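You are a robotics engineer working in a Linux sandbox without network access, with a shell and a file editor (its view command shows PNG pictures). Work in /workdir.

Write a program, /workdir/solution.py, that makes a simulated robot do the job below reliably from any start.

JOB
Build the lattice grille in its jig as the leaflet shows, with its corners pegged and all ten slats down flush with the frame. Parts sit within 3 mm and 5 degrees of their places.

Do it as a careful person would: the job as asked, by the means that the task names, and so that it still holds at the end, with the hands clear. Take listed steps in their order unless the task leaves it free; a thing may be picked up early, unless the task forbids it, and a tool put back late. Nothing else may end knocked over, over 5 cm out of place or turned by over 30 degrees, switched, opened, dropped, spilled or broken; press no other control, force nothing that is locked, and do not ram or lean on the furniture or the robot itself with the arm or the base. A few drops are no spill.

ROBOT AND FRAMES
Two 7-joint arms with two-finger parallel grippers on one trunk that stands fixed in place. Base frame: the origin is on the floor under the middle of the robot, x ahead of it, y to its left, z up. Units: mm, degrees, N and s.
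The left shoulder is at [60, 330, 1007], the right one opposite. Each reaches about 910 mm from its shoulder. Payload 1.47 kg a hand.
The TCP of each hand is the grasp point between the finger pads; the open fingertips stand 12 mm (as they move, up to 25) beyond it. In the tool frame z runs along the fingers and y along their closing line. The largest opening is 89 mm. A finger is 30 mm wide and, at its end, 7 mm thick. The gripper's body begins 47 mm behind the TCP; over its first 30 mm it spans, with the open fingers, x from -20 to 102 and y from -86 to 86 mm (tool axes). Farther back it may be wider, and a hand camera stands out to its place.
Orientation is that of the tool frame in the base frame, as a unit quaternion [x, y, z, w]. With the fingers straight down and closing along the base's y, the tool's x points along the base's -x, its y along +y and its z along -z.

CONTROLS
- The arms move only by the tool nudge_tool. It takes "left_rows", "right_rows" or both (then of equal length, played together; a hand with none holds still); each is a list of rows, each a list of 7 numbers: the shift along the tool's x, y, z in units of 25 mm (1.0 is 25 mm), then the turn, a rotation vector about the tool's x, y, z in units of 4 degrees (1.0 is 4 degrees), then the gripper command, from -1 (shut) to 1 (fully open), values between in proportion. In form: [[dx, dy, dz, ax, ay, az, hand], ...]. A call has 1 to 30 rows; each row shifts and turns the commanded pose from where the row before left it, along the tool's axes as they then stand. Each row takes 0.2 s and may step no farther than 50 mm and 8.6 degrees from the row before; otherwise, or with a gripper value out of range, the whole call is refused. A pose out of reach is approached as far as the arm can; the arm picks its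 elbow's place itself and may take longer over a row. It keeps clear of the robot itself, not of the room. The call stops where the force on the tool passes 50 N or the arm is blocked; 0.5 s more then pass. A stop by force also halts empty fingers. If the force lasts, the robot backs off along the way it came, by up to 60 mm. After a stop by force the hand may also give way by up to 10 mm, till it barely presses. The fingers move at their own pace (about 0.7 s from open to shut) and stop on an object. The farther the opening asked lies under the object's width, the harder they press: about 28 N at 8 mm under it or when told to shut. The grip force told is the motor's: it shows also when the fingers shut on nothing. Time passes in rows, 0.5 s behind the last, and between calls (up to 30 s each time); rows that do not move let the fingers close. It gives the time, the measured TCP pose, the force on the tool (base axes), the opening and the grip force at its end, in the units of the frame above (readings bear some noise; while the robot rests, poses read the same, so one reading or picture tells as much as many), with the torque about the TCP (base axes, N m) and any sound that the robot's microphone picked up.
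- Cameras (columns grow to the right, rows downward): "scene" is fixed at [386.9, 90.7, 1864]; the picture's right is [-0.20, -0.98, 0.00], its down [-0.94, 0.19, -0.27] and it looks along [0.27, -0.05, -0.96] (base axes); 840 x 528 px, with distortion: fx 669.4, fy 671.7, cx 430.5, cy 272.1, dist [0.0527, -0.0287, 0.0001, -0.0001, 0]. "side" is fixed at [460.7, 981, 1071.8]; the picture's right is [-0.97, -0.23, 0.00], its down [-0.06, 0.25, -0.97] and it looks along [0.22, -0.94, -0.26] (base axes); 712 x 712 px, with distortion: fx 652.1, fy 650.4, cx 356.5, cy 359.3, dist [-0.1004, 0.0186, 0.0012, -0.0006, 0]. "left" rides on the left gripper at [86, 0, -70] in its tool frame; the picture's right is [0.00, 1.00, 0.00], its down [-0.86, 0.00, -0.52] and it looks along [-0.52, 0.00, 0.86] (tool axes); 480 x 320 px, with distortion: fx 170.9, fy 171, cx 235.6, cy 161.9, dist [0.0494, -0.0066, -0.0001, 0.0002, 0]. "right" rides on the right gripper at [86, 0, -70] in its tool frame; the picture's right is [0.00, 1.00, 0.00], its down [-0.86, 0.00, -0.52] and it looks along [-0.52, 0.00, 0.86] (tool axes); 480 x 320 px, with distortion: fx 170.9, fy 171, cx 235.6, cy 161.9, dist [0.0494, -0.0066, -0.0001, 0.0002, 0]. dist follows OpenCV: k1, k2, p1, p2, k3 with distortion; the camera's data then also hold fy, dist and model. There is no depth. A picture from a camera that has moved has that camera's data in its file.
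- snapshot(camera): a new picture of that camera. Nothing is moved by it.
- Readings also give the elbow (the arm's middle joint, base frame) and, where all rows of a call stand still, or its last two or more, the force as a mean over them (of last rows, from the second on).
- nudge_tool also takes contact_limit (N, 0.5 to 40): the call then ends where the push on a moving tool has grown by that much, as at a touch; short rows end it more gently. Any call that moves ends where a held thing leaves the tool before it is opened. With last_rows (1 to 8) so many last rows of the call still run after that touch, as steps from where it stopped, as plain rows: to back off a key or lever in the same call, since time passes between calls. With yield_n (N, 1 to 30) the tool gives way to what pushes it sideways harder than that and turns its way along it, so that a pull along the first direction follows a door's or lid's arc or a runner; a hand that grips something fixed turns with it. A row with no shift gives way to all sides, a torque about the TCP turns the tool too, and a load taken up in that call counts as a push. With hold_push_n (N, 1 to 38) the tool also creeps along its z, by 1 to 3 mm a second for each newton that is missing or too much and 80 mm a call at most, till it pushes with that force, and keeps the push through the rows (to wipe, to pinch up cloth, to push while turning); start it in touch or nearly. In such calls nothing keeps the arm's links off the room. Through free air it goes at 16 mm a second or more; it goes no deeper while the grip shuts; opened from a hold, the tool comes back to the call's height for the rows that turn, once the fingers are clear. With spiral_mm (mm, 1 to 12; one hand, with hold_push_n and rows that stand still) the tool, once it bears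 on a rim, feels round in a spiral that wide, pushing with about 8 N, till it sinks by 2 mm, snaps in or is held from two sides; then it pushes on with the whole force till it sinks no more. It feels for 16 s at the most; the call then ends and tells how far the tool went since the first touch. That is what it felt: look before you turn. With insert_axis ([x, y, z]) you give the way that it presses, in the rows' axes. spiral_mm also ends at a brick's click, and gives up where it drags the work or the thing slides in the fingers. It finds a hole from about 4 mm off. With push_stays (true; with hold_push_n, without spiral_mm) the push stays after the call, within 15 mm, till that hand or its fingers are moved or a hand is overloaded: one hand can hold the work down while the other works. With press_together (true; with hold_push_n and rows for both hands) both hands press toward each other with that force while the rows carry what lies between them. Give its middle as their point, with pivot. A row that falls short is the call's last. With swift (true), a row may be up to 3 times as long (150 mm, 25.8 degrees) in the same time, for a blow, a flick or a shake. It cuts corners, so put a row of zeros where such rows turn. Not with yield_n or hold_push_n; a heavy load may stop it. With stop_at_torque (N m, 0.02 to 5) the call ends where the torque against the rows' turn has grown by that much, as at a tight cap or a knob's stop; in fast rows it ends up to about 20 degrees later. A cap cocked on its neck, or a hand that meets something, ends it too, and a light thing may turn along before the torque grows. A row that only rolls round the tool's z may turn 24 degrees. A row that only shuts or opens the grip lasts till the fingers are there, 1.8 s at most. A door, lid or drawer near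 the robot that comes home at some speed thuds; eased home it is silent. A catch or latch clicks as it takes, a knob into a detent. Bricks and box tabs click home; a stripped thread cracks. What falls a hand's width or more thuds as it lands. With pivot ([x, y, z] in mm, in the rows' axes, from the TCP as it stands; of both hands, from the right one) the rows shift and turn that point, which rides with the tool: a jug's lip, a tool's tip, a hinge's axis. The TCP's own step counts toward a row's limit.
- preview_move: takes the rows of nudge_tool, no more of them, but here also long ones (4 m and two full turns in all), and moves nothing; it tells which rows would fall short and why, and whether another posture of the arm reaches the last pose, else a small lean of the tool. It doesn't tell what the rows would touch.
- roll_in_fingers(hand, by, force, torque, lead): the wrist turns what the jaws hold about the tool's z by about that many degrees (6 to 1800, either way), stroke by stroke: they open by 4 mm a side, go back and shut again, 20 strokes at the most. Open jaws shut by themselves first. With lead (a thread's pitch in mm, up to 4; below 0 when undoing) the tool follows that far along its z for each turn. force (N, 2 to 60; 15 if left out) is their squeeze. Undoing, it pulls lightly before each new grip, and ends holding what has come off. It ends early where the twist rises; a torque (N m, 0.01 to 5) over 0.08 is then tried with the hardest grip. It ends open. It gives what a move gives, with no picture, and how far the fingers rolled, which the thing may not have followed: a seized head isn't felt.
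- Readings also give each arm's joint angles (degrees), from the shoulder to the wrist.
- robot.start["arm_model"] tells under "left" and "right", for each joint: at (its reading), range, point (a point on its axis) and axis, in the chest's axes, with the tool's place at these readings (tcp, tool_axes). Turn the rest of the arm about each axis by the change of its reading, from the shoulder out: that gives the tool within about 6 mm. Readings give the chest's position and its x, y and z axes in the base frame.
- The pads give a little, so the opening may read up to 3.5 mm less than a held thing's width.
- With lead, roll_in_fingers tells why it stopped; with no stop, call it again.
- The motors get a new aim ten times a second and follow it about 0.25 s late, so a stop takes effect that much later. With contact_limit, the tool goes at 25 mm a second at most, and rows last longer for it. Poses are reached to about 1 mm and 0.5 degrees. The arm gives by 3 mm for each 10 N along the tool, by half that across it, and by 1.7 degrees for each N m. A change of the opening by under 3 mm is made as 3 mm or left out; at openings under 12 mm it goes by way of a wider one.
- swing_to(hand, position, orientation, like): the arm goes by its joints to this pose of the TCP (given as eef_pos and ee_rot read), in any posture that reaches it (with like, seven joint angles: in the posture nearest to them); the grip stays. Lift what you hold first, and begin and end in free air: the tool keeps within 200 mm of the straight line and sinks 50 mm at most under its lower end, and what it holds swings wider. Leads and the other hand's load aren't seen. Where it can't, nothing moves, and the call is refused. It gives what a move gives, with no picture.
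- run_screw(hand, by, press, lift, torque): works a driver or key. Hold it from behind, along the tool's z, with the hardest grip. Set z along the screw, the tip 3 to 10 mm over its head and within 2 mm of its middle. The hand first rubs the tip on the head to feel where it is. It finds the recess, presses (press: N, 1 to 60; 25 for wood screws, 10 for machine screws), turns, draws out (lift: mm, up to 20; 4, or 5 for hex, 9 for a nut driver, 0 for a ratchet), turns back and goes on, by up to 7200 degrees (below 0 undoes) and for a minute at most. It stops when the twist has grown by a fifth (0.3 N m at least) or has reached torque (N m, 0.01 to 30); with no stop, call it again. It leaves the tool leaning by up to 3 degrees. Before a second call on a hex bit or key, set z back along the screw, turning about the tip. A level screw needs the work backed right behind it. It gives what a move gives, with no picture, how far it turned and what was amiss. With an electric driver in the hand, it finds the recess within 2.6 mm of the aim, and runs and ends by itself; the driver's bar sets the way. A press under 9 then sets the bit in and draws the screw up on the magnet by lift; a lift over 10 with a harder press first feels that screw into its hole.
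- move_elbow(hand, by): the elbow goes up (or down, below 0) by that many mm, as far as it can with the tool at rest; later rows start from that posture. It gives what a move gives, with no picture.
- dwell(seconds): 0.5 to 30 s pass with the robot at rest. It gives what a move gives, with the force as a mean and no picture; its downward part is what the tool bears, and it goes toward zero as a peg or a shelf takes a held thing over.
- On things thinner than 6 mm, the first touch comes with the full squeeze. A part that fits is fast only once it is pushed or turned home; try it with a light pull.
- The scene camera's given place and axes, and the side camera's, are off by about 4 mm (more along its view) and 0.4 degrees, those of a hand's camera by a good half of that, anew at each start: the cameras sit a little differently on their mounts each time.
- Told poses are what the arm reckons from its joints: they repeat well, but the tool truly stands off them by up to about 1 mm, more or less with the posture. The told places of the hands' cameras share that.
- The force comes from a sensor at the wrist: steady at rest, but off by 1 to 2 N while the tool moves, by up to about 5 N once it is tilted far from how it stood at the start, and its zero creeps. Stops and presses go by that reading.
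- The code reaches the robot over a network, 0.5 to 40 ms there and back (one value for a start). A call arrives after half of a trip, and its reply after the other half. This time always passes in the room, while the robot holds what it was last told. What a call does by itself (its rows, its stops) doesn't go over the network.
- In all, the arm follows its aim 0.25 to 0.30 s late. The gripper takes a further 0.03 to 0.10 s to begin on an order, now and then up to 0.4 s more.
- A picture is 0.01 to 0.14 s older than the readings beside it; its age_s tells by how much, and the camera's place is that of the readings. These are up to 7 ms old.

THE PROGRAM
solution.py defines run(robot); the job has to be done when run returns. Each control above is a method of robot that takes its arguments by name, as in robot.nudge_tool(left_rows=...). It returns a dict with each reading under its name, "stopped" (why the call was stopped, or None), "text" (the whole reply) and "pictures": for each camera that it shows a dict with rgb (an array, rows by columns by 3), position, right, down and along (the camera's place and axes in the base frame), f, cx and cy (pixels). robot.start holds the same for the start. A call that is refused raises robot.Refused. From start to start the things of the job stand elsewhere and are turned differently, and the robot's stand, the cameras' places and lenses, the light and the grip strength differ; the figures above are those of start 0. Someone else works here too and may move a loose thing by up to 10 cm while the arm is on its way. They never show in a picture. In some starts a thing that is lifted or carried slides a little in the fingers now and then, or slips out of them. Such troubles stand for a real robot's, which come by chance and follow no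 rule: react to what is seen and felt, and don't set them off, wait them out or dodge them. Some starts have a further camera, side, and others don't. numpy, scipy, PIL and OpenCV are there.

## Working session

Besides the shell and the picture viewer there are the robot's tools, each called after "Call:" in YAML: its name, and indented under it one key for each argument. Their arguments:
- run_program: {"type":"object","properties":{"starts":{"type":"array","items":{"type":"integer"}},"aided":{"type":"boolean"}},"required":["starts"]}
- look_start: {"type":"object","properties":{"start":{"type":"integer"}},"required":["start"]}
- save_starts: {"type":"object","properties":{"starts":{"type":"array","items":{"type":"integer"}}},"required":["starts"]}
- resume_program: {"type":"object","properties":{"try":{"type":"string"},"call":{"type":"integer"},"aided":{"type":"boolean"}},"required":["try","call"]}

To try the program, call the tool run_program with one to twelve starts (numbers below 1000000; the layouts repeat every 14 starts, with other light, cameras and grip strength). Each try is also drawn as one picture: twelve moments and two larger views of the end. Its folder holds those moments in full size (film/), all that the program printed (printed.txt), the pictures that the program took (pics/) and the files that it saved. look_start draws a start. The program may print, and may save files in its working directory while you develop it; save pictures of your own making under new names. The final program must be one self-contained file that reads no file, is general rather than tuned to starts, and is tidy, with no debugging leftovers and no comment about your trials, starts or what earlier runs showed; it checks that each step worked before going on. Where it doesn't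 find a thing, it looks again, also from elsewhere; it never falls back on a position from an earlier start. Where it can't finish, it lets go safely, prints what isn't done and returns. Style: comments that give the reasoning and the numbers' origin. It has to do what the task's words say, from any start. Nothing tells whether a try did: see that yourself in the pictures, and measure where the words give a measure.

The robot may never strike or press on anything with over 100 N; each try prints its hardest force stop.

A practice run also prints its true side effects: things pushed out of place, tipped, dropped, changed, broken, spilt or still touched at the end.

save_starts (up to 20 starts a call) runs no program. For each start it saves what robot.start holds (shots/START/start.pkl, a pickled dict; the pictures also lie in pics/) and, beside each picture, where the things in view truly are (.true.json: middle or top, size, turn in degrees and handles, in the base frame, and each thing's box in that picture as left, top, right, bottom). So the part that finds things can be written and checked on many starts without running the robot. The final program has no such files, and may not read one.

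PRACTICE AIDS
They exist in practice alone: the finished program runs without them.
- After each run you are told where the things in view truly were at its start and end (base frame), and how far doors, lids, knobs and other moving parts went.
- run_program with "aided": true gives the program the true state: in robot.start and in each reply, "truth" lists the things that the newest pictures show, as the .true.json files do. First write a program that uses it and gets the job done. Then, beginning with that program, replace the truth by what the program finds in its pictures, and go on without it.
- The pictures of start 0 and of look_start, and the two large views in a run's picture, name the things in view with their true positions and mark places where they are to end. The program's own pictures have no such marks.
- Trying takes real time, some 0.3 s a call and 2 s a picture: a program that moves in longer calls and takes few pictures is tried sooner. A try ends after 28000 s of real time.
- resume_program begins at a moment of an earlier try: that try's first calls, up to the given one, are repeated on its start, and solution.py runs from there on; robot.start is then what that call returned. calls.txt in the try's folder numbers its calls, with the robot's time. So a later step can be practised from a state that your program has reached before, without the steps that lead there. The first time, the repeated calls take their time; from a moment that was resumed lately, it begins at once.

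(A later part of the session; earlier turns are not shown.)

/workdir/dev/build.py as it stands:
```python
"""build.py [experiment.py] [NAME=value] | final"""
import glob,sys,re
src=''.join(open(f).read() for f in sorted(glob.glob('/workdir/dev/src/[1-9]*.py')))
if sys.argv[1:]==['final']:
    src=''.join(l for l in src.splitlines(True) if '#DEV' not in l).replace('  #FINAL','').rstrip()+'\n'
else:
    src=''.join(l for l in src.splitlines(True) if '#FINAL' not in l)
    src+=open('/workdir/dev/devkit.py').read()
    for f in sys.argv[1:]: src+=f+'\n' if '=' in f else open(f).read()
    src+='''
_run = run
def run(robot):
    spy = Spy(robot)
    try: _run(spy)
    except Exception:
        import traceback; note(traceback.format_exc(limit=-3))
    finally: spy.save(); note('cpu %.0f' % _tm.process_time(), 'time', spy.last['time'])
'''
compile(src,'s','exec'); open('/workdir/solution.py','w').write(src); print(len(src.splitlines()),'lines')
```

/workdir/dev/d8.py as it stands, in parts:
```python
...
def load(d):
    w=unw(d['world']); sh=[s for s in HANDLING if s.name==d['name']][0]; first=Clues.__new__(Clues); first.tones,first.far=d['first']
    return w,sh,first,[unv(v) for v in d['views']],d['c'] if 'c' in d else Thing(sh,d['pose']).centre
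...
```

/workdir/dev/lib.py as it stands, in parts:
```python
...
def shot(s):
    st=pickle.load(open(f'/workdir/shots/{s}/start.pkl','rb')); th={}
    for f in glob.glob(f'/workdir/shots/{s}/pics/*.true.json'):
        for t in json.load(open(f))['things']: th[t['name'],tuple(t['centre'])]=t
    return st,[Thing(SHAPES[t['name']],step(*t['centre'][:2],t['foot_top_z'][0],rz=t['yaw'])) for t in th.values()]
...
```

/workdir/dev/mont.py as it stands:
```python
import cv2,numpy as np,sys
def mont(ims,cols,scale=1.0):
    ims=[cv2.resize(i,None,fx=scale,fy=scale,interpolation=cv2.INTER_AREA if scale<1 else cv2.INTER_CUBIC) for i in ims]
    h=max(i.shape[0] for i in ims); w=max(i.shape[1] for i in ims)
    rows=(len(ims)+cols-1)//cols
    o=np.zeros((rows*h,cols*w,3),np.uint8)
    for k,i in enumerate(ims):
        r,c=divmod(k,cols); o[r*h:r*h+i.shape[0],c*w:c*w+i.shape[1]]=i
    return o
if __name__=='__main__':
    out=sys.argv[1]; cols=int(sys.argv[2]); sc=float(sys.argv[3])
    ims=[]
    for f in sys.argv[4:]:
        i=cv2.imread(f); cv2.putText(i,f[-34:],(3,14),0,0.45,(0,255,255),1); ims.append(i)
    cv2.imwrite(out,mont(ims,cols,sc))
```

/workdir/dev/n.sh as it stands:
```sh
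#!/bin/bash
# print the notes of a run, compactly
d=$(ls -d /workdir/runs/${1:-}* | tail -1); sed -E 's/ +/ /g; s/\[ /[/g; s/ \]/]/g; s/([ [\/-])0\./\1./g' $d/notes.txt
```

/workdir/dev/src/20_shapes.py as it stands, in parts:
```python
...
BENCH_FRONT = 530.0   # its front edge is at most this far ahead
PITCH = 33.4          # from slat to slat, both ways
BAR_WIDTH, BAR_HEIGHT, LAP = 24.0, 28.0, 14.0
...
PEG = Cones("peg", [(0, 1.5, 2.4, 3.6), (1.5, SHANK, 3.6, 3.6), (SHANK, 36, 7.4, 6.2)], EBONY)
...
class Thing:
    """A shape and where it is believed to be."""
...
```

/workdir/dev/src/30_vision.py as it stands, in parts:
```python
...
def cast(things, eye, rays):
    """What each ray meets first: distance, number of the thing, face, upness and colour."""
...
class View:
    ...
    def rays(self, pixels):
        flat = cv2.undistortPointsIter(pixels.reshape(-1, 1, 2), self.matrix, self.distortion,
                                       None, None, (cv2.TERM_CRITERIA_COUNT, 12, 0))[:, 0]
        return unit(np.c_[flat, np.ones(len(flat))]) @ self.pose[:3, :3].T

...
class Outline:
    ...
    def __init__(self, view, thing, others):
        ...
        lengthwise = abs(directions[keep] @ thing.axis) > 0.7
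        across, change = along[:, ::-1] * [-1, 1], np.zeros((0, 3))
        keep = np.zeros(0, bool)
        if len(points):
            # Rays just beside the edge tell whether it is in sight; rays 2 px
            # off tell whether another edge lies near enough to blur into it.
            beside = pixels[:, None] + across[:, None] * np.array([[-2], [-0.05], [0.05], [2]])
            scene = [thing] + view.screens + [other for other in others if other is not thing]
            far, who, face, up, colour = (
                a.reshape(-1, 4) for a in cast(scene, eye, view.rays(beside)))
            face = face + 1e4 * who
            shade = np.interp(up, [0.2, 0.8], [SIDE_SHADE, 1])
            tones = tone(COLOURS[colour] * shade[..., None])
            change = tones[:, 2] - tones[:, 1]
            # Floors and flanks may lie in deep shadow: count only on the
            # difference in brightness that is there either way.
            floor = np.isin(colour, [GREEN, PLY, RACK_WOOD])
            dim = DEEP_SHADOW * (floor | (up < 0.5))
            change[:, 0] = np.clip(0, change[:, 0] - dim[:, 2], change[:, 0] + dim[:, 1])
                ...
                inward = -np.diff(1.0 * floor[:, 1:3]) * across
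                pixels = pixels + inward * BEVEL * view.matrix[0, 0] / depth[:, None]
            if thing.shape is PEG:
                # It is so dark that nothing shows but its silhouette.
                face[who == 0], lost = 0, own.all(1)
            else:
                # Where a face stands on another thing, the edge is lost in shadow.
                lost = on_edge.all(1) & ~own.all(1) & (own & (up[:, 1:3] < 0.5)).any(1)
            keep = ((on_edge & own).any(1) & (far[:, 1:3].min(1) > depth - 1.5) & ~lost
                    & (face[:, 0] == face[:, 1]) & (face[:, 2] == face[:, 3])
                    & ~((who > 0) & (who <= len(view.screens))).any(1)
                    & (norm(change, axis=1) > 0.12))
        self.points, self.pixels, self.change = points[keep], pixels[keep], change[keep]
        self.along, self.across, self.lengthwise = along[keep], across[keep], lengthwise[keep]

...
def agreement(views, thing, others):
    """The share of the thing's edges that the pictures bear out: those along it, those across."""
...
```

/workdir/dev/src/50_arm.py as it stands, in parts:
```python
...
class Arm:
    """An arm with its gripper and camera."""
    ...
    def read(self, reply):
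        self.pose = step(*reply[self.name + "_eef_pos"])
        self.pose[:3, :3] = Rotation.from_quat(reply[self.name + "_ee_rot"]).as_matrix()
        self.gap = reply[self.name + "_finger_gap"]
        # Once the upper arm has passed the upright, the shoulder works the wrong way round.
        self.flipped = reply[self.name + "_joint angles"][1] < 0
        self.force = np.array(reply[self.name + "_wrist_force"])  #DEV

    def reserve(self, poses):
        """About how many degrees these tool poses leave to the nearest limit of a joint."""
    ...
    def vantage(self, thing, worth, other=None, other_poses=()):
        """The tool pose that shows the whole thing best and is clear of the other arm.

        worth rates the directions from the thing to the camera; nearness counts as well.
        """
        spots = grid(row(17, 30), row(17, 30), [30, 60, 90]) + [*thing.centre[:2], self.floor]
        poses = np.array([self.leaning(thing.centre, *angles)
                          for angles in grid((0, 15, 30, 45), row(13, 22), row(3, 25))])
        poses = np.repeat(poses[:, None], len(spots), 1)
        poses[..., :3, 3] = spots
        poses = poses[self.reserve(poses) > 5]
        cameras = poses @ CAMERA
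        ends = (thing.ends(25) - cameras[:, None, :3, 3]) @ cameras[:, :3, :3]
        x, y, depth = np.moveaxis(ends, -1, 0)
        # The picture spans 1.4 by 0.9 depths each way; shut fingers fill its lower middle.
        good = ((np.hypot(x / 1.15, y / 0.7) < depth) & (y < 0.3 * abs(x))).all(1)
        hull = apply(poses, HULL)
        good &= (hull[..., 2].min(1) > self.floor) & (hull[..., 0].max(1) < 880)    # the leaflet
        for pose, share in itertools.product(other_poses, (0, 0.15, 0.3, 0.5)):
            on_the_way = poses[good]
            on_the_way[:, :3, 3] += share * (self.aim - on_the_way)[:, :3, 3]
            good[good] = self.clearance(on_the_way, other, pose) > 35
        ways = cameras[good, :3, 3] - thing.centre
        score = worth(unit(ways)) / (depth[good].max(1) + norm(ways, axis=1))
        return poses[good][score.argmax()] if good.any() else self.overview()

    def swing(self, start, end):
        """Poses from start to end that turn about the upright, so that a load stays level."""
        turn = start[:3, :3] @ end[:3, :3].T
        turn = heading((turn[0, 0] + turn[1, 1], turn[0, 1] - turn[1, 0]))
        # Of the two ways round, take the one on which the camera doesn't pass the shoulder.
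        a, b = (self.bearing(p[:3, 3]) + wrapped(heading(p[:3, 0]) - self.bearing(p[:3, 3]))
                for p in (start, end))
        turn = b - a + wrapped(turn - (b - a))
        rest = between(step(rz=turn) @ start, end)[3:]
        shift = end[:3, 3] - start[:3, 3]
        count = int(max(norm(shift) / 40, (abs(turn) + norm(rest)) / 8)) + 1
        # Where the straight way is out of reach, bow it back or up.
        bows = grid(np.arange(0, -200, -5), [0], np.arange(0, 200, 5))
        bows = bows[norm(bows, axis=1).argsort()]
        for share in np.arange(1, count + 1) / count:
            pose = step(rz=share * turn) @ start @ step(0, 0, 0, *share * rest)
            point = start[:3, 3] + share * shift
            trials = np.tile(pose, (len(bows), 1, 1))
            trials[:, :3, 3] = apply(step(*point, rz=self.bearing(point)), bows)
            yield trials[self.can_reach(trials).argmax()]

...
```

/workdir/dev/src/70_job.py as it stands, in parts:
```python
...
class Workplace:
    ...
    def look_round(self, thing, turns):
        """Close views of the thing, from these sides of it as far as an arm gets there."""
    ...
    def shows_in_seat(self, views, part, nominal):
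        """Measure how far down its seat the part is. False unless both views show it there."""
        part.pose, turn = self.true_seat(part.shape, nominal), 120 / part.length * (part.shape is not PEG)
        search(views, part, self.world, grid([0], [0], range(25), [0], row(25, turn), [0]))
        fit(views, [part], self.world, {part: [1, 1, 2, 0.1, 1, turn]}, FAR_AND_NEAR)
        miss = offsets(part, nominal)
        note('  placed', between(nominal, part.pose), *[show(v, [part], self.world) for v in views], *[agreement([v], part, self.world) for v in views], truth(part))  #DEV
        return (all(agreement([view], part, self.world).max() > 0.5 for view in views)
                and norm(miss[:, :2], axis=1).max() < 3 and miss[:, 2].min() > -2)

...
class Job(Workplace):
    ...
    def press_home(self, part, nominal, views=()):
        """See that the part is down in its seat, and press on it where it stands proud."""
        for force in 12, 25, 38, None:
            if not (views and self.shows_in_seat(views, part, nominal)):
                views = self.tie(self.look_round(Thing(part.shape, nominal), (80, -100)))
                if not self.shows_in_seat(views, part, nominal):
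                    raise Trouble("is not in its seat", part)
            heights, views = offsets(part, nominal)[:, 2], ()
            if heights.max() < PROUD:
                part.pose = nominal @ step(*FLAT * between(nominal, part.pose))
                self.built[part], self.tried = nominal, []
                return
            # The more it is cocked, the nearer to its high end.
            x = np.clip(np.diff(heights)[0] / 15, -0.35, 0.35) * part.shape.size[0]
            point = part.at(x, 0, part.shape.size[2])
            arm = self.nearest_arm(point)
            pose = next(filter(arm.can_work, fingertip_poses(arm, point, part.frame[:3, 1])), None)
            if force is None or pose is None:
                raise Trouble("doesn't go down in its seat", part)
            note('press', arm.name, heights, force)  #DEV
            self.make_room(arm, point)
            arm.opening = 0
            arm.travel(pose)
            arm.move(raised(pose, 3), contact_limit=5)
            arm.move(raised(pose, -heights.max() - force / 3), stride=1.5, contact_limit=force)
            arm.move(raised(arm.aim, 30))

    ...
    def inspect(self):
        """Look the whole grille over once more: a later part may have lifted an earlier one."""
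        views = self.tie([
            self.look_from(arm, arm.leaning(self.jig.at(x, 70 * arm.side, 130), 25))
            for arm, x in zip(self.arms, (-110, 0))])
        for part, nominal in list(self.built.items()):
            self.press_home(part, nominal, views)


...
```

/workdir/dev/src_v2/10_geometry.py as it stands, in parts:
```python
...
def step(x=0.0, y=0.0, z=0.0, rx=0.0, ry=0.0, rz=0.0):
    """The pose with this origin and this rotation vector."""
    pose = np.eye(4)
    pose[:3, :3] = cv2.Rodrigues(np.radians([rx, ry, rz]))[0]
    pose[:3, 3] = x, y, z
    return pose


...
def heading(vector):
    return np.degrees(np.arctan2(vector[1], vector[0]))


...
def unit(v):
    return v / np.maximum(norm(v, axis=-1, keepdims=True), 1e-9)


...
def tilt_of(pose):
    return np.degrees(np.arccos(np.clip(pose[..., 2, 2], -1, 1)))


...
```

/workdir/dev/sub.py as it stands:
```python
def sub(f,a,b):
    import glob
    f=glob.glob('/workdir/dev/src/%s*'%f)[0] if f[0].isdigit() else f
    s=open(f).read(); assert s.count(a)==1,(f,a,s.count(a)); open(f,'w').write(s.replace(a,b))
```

```bash
cd /workdir/dev && ./n.sh 021 | grep -v "above\|gap\|dipped\|checkpoint" | cut -c1-190
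```

```text
[0] pick right q0 s0 t1 p30 r0 d13 2.0
[4] sight maple slat [.44 -1.39 -.29 . . .08] #1 156/.92/.15 [.94 .52] true[-.65 .58 -.13] y-92 t0
[7] sight maple slat [.07 -. .1 . . .01] #2 141/.94/.15 [.95 .68] true[-.65 .5 -.23] y-92 t0
[10] seat maple slat right tilt .0
[10] TEST DROP maple slat 10 12
[12] TROUBLE the maple slat has slipped out of the fingers
[25] locate maple slat True [742.62 55.51 767.26] yaw 20 tilt 90 [[1.19, .91, .86], [1.19, .91, .86]] #3 95/1.00/.10 #4 247/.88/.17 #5 239/.90/.19 #6 176/.99/.15 true[-.62 .49 .74] y-160 t90
[25] pick left q1 s1 t1 p10 r0 d13 81.7
[28] sight maple slat [-.67 .29 .28 . . -.1] #7 183/.88/.17 [.96 .58] true[.11 .44 .46] y-160 t90
[31] sight maple slat [.01 -.35 .19 . . .05] #8 157/.85/.20 [.94 .56] true[-.02 .76 .27] y-160 t90
[34] hand over left q0 s-1 t1 p20 r0 d13 [595.65 50.56 880.43 73.48 135.92 -89.17]
[40] held [.09 -.02 1.44 .62 -.09 .26] #9 46/.43/.14 #10 115/.77/.15 [.65 .58]
[44] held [.5 -.02 .87 .14 1.69 -.05] #11 51/.41/.51 #12 90/.24/.34 [.28 .29]
[44] TROUBLE the maple slat can't be made out in the fingers
[48] STOP row 7 ( touch
[63] locate maple slat True [702.63 21.44 770.25] yaw -5 tilt 90 [[1.09, .89, .88], [1.09, .89, .88]] #13 83/1.00/.07 #14 254/.93/.09 #15 251/.91/.18 #16 238/.85/.30 true[-.63 .56 .75] y175 
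[63] pick left q1 s-1 t1 p10 r0 d13 81.9
[66] sight maple slat [-.12 -.01 .68 . . -.03] #17 180/.94/.15 [.96 .76] true[-.5 .55 .07] y175 t91
[69] sight maple slat [-.12 -.29 -.06 . . -.06] #18 174/.96/.19 [.95 .83] true[-.36 .83 .13] y175 t91
[72] STOP row 5 (left hand): the held thing left the tool; the commanded pose is now the measured one
[72] TROUBLE the maple slat has slipped out of the fingers
[86] locate maple slat True [692.02 21.2 771.72] yaw -6 tilt 91 [[1.12, .91, .91], [1.12, .91, .91]] #19 83/1.00/.04 #20 262/.87/.22 #21 256/.93/.19 #22 217/.98/.19 true[-.02 .8 .28] y174 t9
[86] pick left q1 s-2 t1 p10 r0 d13 81.1
[89] sight maple slat [.09 -.01 .51 . . -.05] #23 157/.90/.15 [.94 .67] true[-.11 .82 -.23] y174 t91
[92] sight maple slat [-.08 -.05 .21 . . -.06] #24 135/.93/.19 [.95 .71] true[-.03 .86 -.44] y174 t91
[95] hand over left q0 s0 t-1 p30 r0 d13 [664.02 65.92 877.73 50.31 -140.34 58.27]
[101] held [-.51 .59 .75 3.7 -.24 .3] #25 96/.91/.23 #26 66/.91/.08 [.94 .72]
[105] held [-.06 .07 .31 .63 .67 -.09] #27 94/.91/.13 #28 112/.75/.46 [.88 .64]
[109] taken [.35 .25 .61 .12 .16 -.06]
[110] seat maple slat right tilt .0
[115] held [.31 -.86 -1.89 -. -.05 .41] #29 56/.96/.13 #30 148/.66/.23 [.69 .76]
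[120] held [-.18 -.24 .14 -.01 .05 -.06] #31 59/.97/.16 #32 194/.58/.13 [.63 .7]
[125] held [.16 .14 -.32 -.02 .17 -.09] #33 59/.97/.14 #34 197/.57/.15 [.62 .7]
[131] placed [.34 -.59 .07 -.01 -.12 -.42] #35 144/.83/.15 #36 156/.78/.13 [.92 .34] [.8 .5] true[.07 .64 -.29] y0 t0
[131] pick right q0 s0 t1 p20 r0 d13 1.0
[135] sight maple slat [.46 -1.57 -.18 . . .06] #37 165/.93/.16 [.96 .63] true[.14 1.01 -.24] y-92 t0
[138] sight maple slat [-.11 -.04 .19 . . -.01] #38 153/.95/.18 [.96 .69] true[.11 1.13 -.42] y-92 t0
[141] STOP row 5 (right hand): the held thing left the tool; the commanded pose is now the measured one
[141] TROUBLE the maple slat has slipped out of the fingers
[154] locate maple slat True [719.75 -244.51 757.92] yaw -93 tilt 1 [[.53, .86, .69], [.63, .76, .66]] #39 136/.88/.35 #40 182/.84/.07 #41 190/.87/.10 #42 137/.77/.12 true[-.75 .51 .08] y-93
[154] pick right q0 s0 t1 p20 r0 d13 1.0
[157] sight maple slat [-.37 -.43 .19 . . .04] #43 165/.95/.13 [.96 .72] true[-.34 .12 -.11] y-93 t0
[160] sight maple slat [-.14 .22 .44 . . -.05] #44 154/.95/.13 [.96 .7] true[-.57 -.01 -.56] y-93 t0
[163] seat maple slat right tilt .0
[163] TEST DROP maple slat 3 13
[165] TROUBLE the maple slat has slipped out of the fingers
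[178] locate maple slat True [723.47 -193.22 778.57] yaw -77 tilt 8 [[.53, .79, .59], [.64, .73, .28]] #45 103/.96/.33 #46 189/.74/.14 #47 247/.72/.14 #48 94/.91/.20 true[-.47 .22 -.57] y-77
[178] pick right q0 s0 t1 p20 r0 d13 1.3
[181] sight maple slat [-.54 -.26 -.12 . . .03] #49 165/.98/.15 [.95 .85] true[-.09 -.25 -.44] y-77 t8
[184] sight maple slat [-.28 .14 .06 . . .03] #50 152/.85/.15 [.83 .69] true[-.16 -.55 -.5] y-77 t8
[187] seat maple slat right tilt .0
[192] held [-.53 -.75 .2 -.01 -.19 -.01] #51 57/.95/.19 #52 55/.85/.16 [.91 .7]
[197] held [-.24 -.31 -.22 -.06 .23 .09] #53 59/.97/.21 #54 157/.56/.24 [.64 .65]
[202] held [.23 -.13 -.16 -.01 -.11 -.06] #55 62/.97/.16 #56 171/.51/.16 [.6 .61]
[208] placed [-.35 .4 -.04 -. -.02 -.38] #57 134/.83/.11 #58 158/.68/.10 [.88 .49] [.71 .37] true[.14 .23 -.17] y0 t0
[208] pick right q0 s0 t1 p15 r-0 d13 .5
[212] sight maple slat [.41 -1.98 -.25 . . -.19] #59 165/.95/.13 [.96 .72] true[-.3 .54 -.17] y-93 t0
[215] sight maple slat [-.18 -.02 .23 . . -.1] #60 168/.98/.18 [.96 .83] true[-.3 .71 -.4] y-93 t0
[218] seat maple slat right tilt .0
[218] TEST DROP maple slat 3 12
[220] TROUBLE the maple slat has slipped out of the fingers
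[233] locate maple slat True [694.81 -196.37 777.95] yaw 70 tilt 8 [[.56, .84, .66], [.64, .76, .31]] #61 204/.85/.24 #62 257/.82/.23 #63 243/.74/.19 #64 207/.89/.19 true[.19 .37 .05] y-110 
[233] pick right q0 s0 t1 p15 r-0 d13 .8
[236] sight maple slat [-.05 -.43 -.12 . . -.05] #65 162/.94/.16 [.94 .71] true[-.21 .56 .17] y-110 t8
[239] sight maple slat [.01 -.16 -.08 . . .01] #66 165/.96/.15 [.96 .76] true[-.36 .61 .26] y-110 t8
[242] seat maple slat right tilt .0
[247] held [.3 -.92 .85 -.02 -.11 .01] #67 64/.97/.19 #68 92/.89/.15 [.95 .69]
[252] held [.61 .27 -.02 -.04 -.09 .09] #69 62/.98/.18 #70 155/.52/.19 [.61 .67]
[257] held [-.37 -.16 -.17 -.01 -.01 -.19] #71 59/.98/.10 #72 169/.49/.14 [.57 .66]
[263] placed [-.34 .34 -.17 -. .04 -.47] #73 147/.78/.11 #74 156/.72/.13 [.9 .38] [.75 .43] true[.14 .7 -.05] y180 t0
[271] placed [-.52 -.5 .06 -.01 .08 -.08] #75 105/1.00/.09 #76 115/.95/.07 [.94 .83] [.95 .62] true[-.27 .15 -.28] y-90 t0
[271] placed [-.65 -.12 .11 .01 .16 -.16] #77 31/.94/.09 #78 174/.95/.06 [.84 .3] [.97 .52] true[-.7 .42 -.33] y90 t0
[271] placed [.06 -.78 -.34 .15 -.19 .] #79 - #80 9/1.00/.36 [. .] [.29 .58] true[-183.46 1.64 .13] y-180 t0
[277] SHORT right [125.04 103.28 -141.22 -92.94 -15.57 -126.37] [23.7, 72.5, -38.5, 21.7, 10.1, 111.7, -45.2]
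[279] placed [-.43 -.18 -.38 -.09 .11 -.] #81 28/.93/.22 #82 - [.63 .74] [. .] true[-183.06 .97 .16] y-180 t0
[279] GAVE UP the peg is not in its seat
[281] cpu 57 time 1065.4
```

```bash
cd /workdir/dev && cat crop.py; python crop.py 021 0 0 960 640 0.62 3 9 10 11 12 54 82
```

```text
"""crop.py run x0 y0 w h scale cols n..."""
import sys,glob,cv2
from mont import mont
d=sorted(glob.glob('/workdir/runs/%s*'%sys.argv[1]))[-1]; x,y,w,h=map(int,sys.argv[2:6]); ims=[]
for n in sys.argv[8:]:
    i=cv2.imread(glob.glob(d+'/seen/%03d*'%int(n))[0])[y:y+h,x:x+w].copy(); cv2.putText(i,n,(3,22),0,0.8,(255,255,255),2); ims.append(i)
cv2.imwrite('/workdir/dev/out/a.png',mont(ims,int(sys.argv[7]),float(sys.argv[6])))
```

View /workdir/dev/out/a.png

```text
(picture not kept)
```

```bash
cd /workdir/dev && cat > /tmp/q.py <<'E'
from lib import *
L=pickle.load(open('/workdir/runs/021_start3/log.pkl','rb'))
st,_=shot(0)
m=st['arm_model']['right']; print([j['range'] for j in (m['joints'] if 'joints' in m else m)])
class R: start=L[0][2]
a=Arm(R,'right')
for i in range(271,279):
    n,k,r=L[i]
    if 'right_eef_pos' in r: a.read(r)
    print(i,n,{a:(len(b) if isinstance(b,list) else b) for a,b in k.items()},r.get('right_eef_pos'),r.get('right_joint angles'),a.reserve(a.pose))
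print(L[276][2]['text'][-900:])
a.read(L[274][2]); p=a.pose
for r in L[276][1]['right_rows']:
    p=p@step(*(np.array(r[:6])*[25,25,25,4,4,4])); print(p[:3,3],round(heading(p[:3,0])),round(180-tilt_of(p)),a.reserve(p).round(1),end=' | ')
E
timeout 100 python /tmp/q.py 2>&1 || (cp /tmp/q.py q.py; timeout 100 python q.py)
```

```text
Traceback (most recent call last):
  File "/tmp/q.py", line 1, in <module>
    from lib import *
ModuleNotFoundError: No module named 'lib'Traceback (most recent call last):
  File "/workdir/dev/q.py", line 4, in <module>
    m=st['arm_model']['right']; print([j['range'] for j in (m['joints'] if 'joints' in m else m)])
                                       ~^^^^^^^^^
TypeError: string indices must be integers, not 'str'
```

```bash
cd /workdir/dev && sed -i "s/^m=st.*/print(str(st['arm_model']['right'])[:1200])/" q.py && timeout 100 python q.py
```

```text
{'at': [83.8, -25.69, -48.79, 115.2, -19.34, 82.79, -139.5], 'range': [[-175.0, 175.0], [-116.0, 118.0], [-175.0, 175.0], [-3.0, 181.0], [-175.0, 175.0], [-95.0, 178.0], [-175.0, 175.0]], 'point': [[60.0, -330.0, 0.0], [60.0, -330.0, 0.0], [46.3, -456.3, 264.0], [88.9, -429.6, 279.0], [370.9, -222.4, 308.7], [370.9, -222.4, 308.7], [428.9, -173.3, 211.7]], 'axis': [[0.0, 0.0, 1.0], [-0.9941, 0.108, 0.0], [-0.0468, -0.431, 0.9012], [-0.5817, 0.7452, 0.3261], [0.7547, 0.644, -0.1253], [-0.6493, 0.7605, -0.0026], [0.0017, -0.0019, -1.0]], 'slides': [False, False, False, False, False, False, False], 'tcp': [429.2, -173.5, 61.9], 'tool_axes': [[-1.0, 0.0001, -0.0017], [0.0001, 1.0, -0.0019], [0.0017, -0.0019, -1.0]]}
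271 snapshot {'camera': 'right'} None None 37.10445445749343
272 nudge_tool {'right_rows': 22} [826.6, -106.6, 875.7] [41.6, 62.6, -38.7, 59.9, 9.4, 36.5, -109.5] 14.607012272447207
273 dwell {'seconds': 0.8} [826.7, -106.9, 875.3] [41.5, 62.7, -38.7, 59.8, 9.4, 36.5, -109.5] 14.658496828776606
274 snapshot {'camera': 'right'} None None 14.658496828776606
275 nudge_tool {'right_rows': 30} [649.9, -157.3, 875.5] [35.6, 73.5, -44.1, 25.0, 12.9, 109.7, -45.7] -1.860857886236147
276 nudge_tool {'right_rows': 14} [669.8, -252.0, 888.5] [23.7, 72.5, -38.5, 21.7, 10.1, 111.7, -45.2] -1.8517698762548207
277 dwell {'seconds': 1.0} [669.6, -252.4, 888.2] [23.7, 72.5, -38.6, 21.8, 10.1, 111.7, -45.2] -1.895492260475237
278 dwell {'seconds': 0.8} [669.6, -252.4, 888.2] [23.7, 72.5, -38.6, 21.8, 10.1, 111.7, -45.2] -1.895492260475237
 1055.5
left_eef_pos: [560.1, 459.7, 879.0]
left_ee_rot: [0.923, -0.386, 0.001, 0.0]
left_wrist_force: [0.4, -1.3, 0.8]
left_torque: [0.17, 0.08, 0.0]
left_finger_gap: 34.7
left_finger_force: 0.0
left_joint angles: [-57.3, 20.2, 46.3, 113.5, -18.0, 53.6, -47.3]
left_elbow: [165.0, 422.8, 1269.0]
right_eef_pos: [669.8, -252.0, 888.5]
right_ee_rot: [0.866, 0.408, -0.24, 0.159]
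right_wrist_force: [0.1, -0.1, -0.6]
right_torque: [-0.06, 0.05, -0.02]
right_finger_gap: 59.5
right_finger_force: 0.0
right_joint angles: [23.7, 72.5, -38.5, 21.7, 10.1, 111.7, -45.2]
right_elbow: [340.0, -243.0, 1056.0]
right hand out of reach, approached as far as the arm can: row 4 (row 4: the arm is stretched; short by 4.0 mm and 1.0 degrees)
right joints allow a turn about the tool's z of: [220.0, -130.0]
chest position: [-0.0, -0.1, 1007.1]
chest axes: [[1.0, -0.0001, 0.0], [0.0001, 1.0, 0.0], [0.0, 0.0, 1.0]]Traceback (most recent call last):
  File "/workdir/dev/q.py", line 12, in <module>
    a.read(L[274][2]); p=a.pose
    ~~~~~~^^^^^^^^^^^
  File "/workdir/dev/src/50_arm.py", line 46, in read
    self.pose = step(*reply[self.name + "_eef_pos"])
                      ~~~~~^^^^^^^^^^^^^^^^^^^^^^^^
KeyError: 'right_eef_pos'
```

```bash
cd /workdir/dev && cat > /tmp/e.py <<'E'
import sys; sys.path.insert(0,'/workdir/dev')
from sub import sub
sub('20','''PITCH = 33.4 ''','''LEAFLET = 930.0       # and the leaflet's foot at least this far
PITCH = 33.4 ''')
sub('30','''            far, who, face, up, colour = (
                a.reshape(-1, 4) for a in cast(scene, eye, view.rays(beside)))
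''','''            rays = view.rays(beside)
            far, who, face, up, colour = (a.reshape(-1, 4) for a in cast(scene, eye, rays))
''')
sub('30','''            keep = ((on_edge & own).any(1)''','''            # Behind a lifted part there may be the room or the leaflet, of any colour.
            ahead = eye[0] + far * rays[:, 0].reshape(-1, 4)
            lost |= ((far > depth[:, None] + 50) & ((ahead < BENCH_FRONT) | (ahead > LEAFLET))).any(1)
            keep = ((on_edge & own).any(1)''')
sub('50','''(hull[..., 0].max(1) < 880)    # the leaflet''','''(hull[..., 0].max(1) < LEAFLET - 50)''')
sub('50','''            point = start[:3, 3] + share * shift
''','''            fingers, point = (start + share * (end - start))[:3, 2:].T
            if not self.load:     # then the fingers may point the same way all along
                pose = step(0, 0, 0, *np.degrees(np.cross(pose[:3, 2], unit(fingers)))) @ pose
''')
sub('70','''False unless both views show it there."""''','''False unless two views show it there."""''')
sub('70','''        return (all(agreement([view], part, self.world).max() > 0.5 for view in views)
''','''        return (sum(agreement([view], part, self.world).max() > 0.5 for view in views) >= 2
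''')
sub('70','''self.look_round(Thing(part.shape, nominal), (80, -100))''','''self.look_round(Thing(part.shape, nominal), (80, 180, -80))''')
sub('70','''        for part, nominal in list(self.built.items()):
            self.press_home(part, nominal, views)
''','''        for part, nominal in self.built.items():
            if part.shape is not PEG:      # nothing touches them once they are in
                self.press_home(part, nominal, views)
''')
E
python /tmp/e.py; python build.py "RESUME='020_start2',220" "DROP={'peg':1}" UPTO=8
```

```text
1949 lines
```

Call:
resume_program:
  try: "020_start2"
  call: 220
  aided: true

```text
start 2: the program ran to its end; ended at 3154 s after 968 calls; force stops 0; side effects: none; picture: runs/022_start2/film.png
truly, at the start (base frame, mm): long frame rail middle [693.0, 226.0, 754.0], turned 1.0 degrees; short frame stile middle [819.0, -279.0, 754.0], turned -89.0 degrees; long frame rail middle [762.0, 274.0, 754.0], turned 2.0 degrees; short frame stile middle [926.0, -300.0, 754.0], turned -56.0 degrees; maple slat middle [560.0, -236.0, 758.0], turned -107.0 degrees; maple slat middle [596.0, -247.0, 758.0], turned -107.0 degrees; maple slat middle [632.0, -258.0, 758.0], turned -107.0 degrees; maple slat middle [669.0, -269.0, 758.0], turned -107.0 degrees; maple slat middle [705.0, -280.0, 758.0], turned -107.0 degrees; maple slat middle [741.0, -291.0, 758.0], turned -107.0 degrees; walnut slat middle [693.0, 462.0, 758.0], turned 1.0 degrees; walnut slat middle [694.0, 424.0, 758.0], turned 1.0 degrees; walnut slat middle [695.0, 386.0, 758.0], turned 1.0 degrees; walnut slat middle [696.0, 348.0, 758.0], turned 1.0 degrees; corner peg middle [552.0, 26.0, 761.0], turned -90.0 degrees;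 corner peg middle [552.0, -20.0, 761.0], turned -90.0 degrees
truly, at the end (base frame, mm): long frame rail middle [827.0, 20.0, 763.0], turned 90.0 degrees; short frame stile middle [735.0, 145.0, 763.0], turned 180.0 degrees; long frame rail middle [643.0, 20.0, 763.0], turned -90.0 degrees; short frame stile middle [735.0, -105.0, 763.0], turned 0.0 degrees; maple slat middle [560.0, -236.0, 758.0], turned -107.0 degrees; maple slat middle [596.0, -247.0, 758.0], turned -107.0 degrees; maple slat middle [632.0, -258.0, 758.0], turned -107.0 degrees; maple slat middle [669.0, -269.0, 758.0], turned -107.0 degrees; maple slat middle [705.0, -280.0, 758.0], turned -107.0 degrees; maple slat middle [741.0, -291.0, 758.0], turned -107.0 degrees; walnut slat middle [693.0, 462.0, 758.0], turned 1.0 degrees; walnut slat middle [694.0, 424.0, 758.0], turned 1.0 degrees; walnut slat middle [695.0, 386.0, 758.0], turned 1.0 degrees; walnut slat middle [696.0, 348.0, 758.0], turned 1.0 degrees; corner peg middle [552.0, 26.0, 761.0], turned -90.0 degrees; corner peg middle [552.0, -20.0, 761.0], turned -90.0 degrees
Setback: the peg has slipped out of the fingers.
Setback: the peg is not where it was.
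Setback: the peg is not where it was.
Setback: the peg is not where it was.
Setback: the peg is not where it was.
Setback: the peg is not where it was.
Setback: the peg is not where it was.
Setback: the peg is not where it was.
Setback: the peg is not where it was.
Setback: the peg is not where it was.
Setback: the peg is not where it was.
Setback: the peg is not where it was.
Setback: the peg is not where it was.
Setback: the peg is not where it was.
Setback: the peg is not where it was.
Setback: the peg is not where it was.
Setback: the peg is not where it was.
Setback: the peg is not where it was.
Setback: the peg is not where it was.
Setback: the peg is not where it was.
Setback: the peg is not where it was.
Setback: the peg is not where it was.
Setback: the peg is not where it was.
Setback: the peg is not where it was.
Setback: the peg is not where it was.
Setback: the peg is not where it was.
Setback: the peg is not where it was.
Setback: the peg is not where it was.
Setback: the peg is not where it was.
Setback: the peg is not where it was.
Setback: the peg is not where it was.
Setback: the peg is not where it was.
Setback: the peg is not where it was.
Setback: the peg is not where it was.
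Setback: the peg is not where it was.
Setback: the peg is not where it was.
Setback: the peg is not where it was.
Setback: the peg is not where it was.
Setback: the peg is not where it was.
Setback: the peg is not where it was.
Setback: the peg is not where it was.
Setback: the peg is not where it was.
Setback: the peg is not where it was.
Setback: the peg is not where it was.
Setback: the peg is not where it was.
Setback: the peg is not where it was.
Setback: the peg is not where it was.
Setback: the peg is not where it was.
Setback: the peg is not where it was.
Setback: the peg is not where it was.
Setback: the peg is not where it was.
Setback: the peg is not where it was.
Setback: the peg is not where it was.
Setback: the peg is not where it was.
Setback: the peg is not where it was.
Setback: the peg is not where it was.
Setback: the peg is not where it was.
Setback: the peg is not where it was.
Setback: the peg is not where it was.
Setback: the peg is not where it was.
Not finished: too much has gone wrong.
Not built in: 4 x peg.
Not built in: 6 x maple slat.
Not built in: 4 x walnut slat.
```

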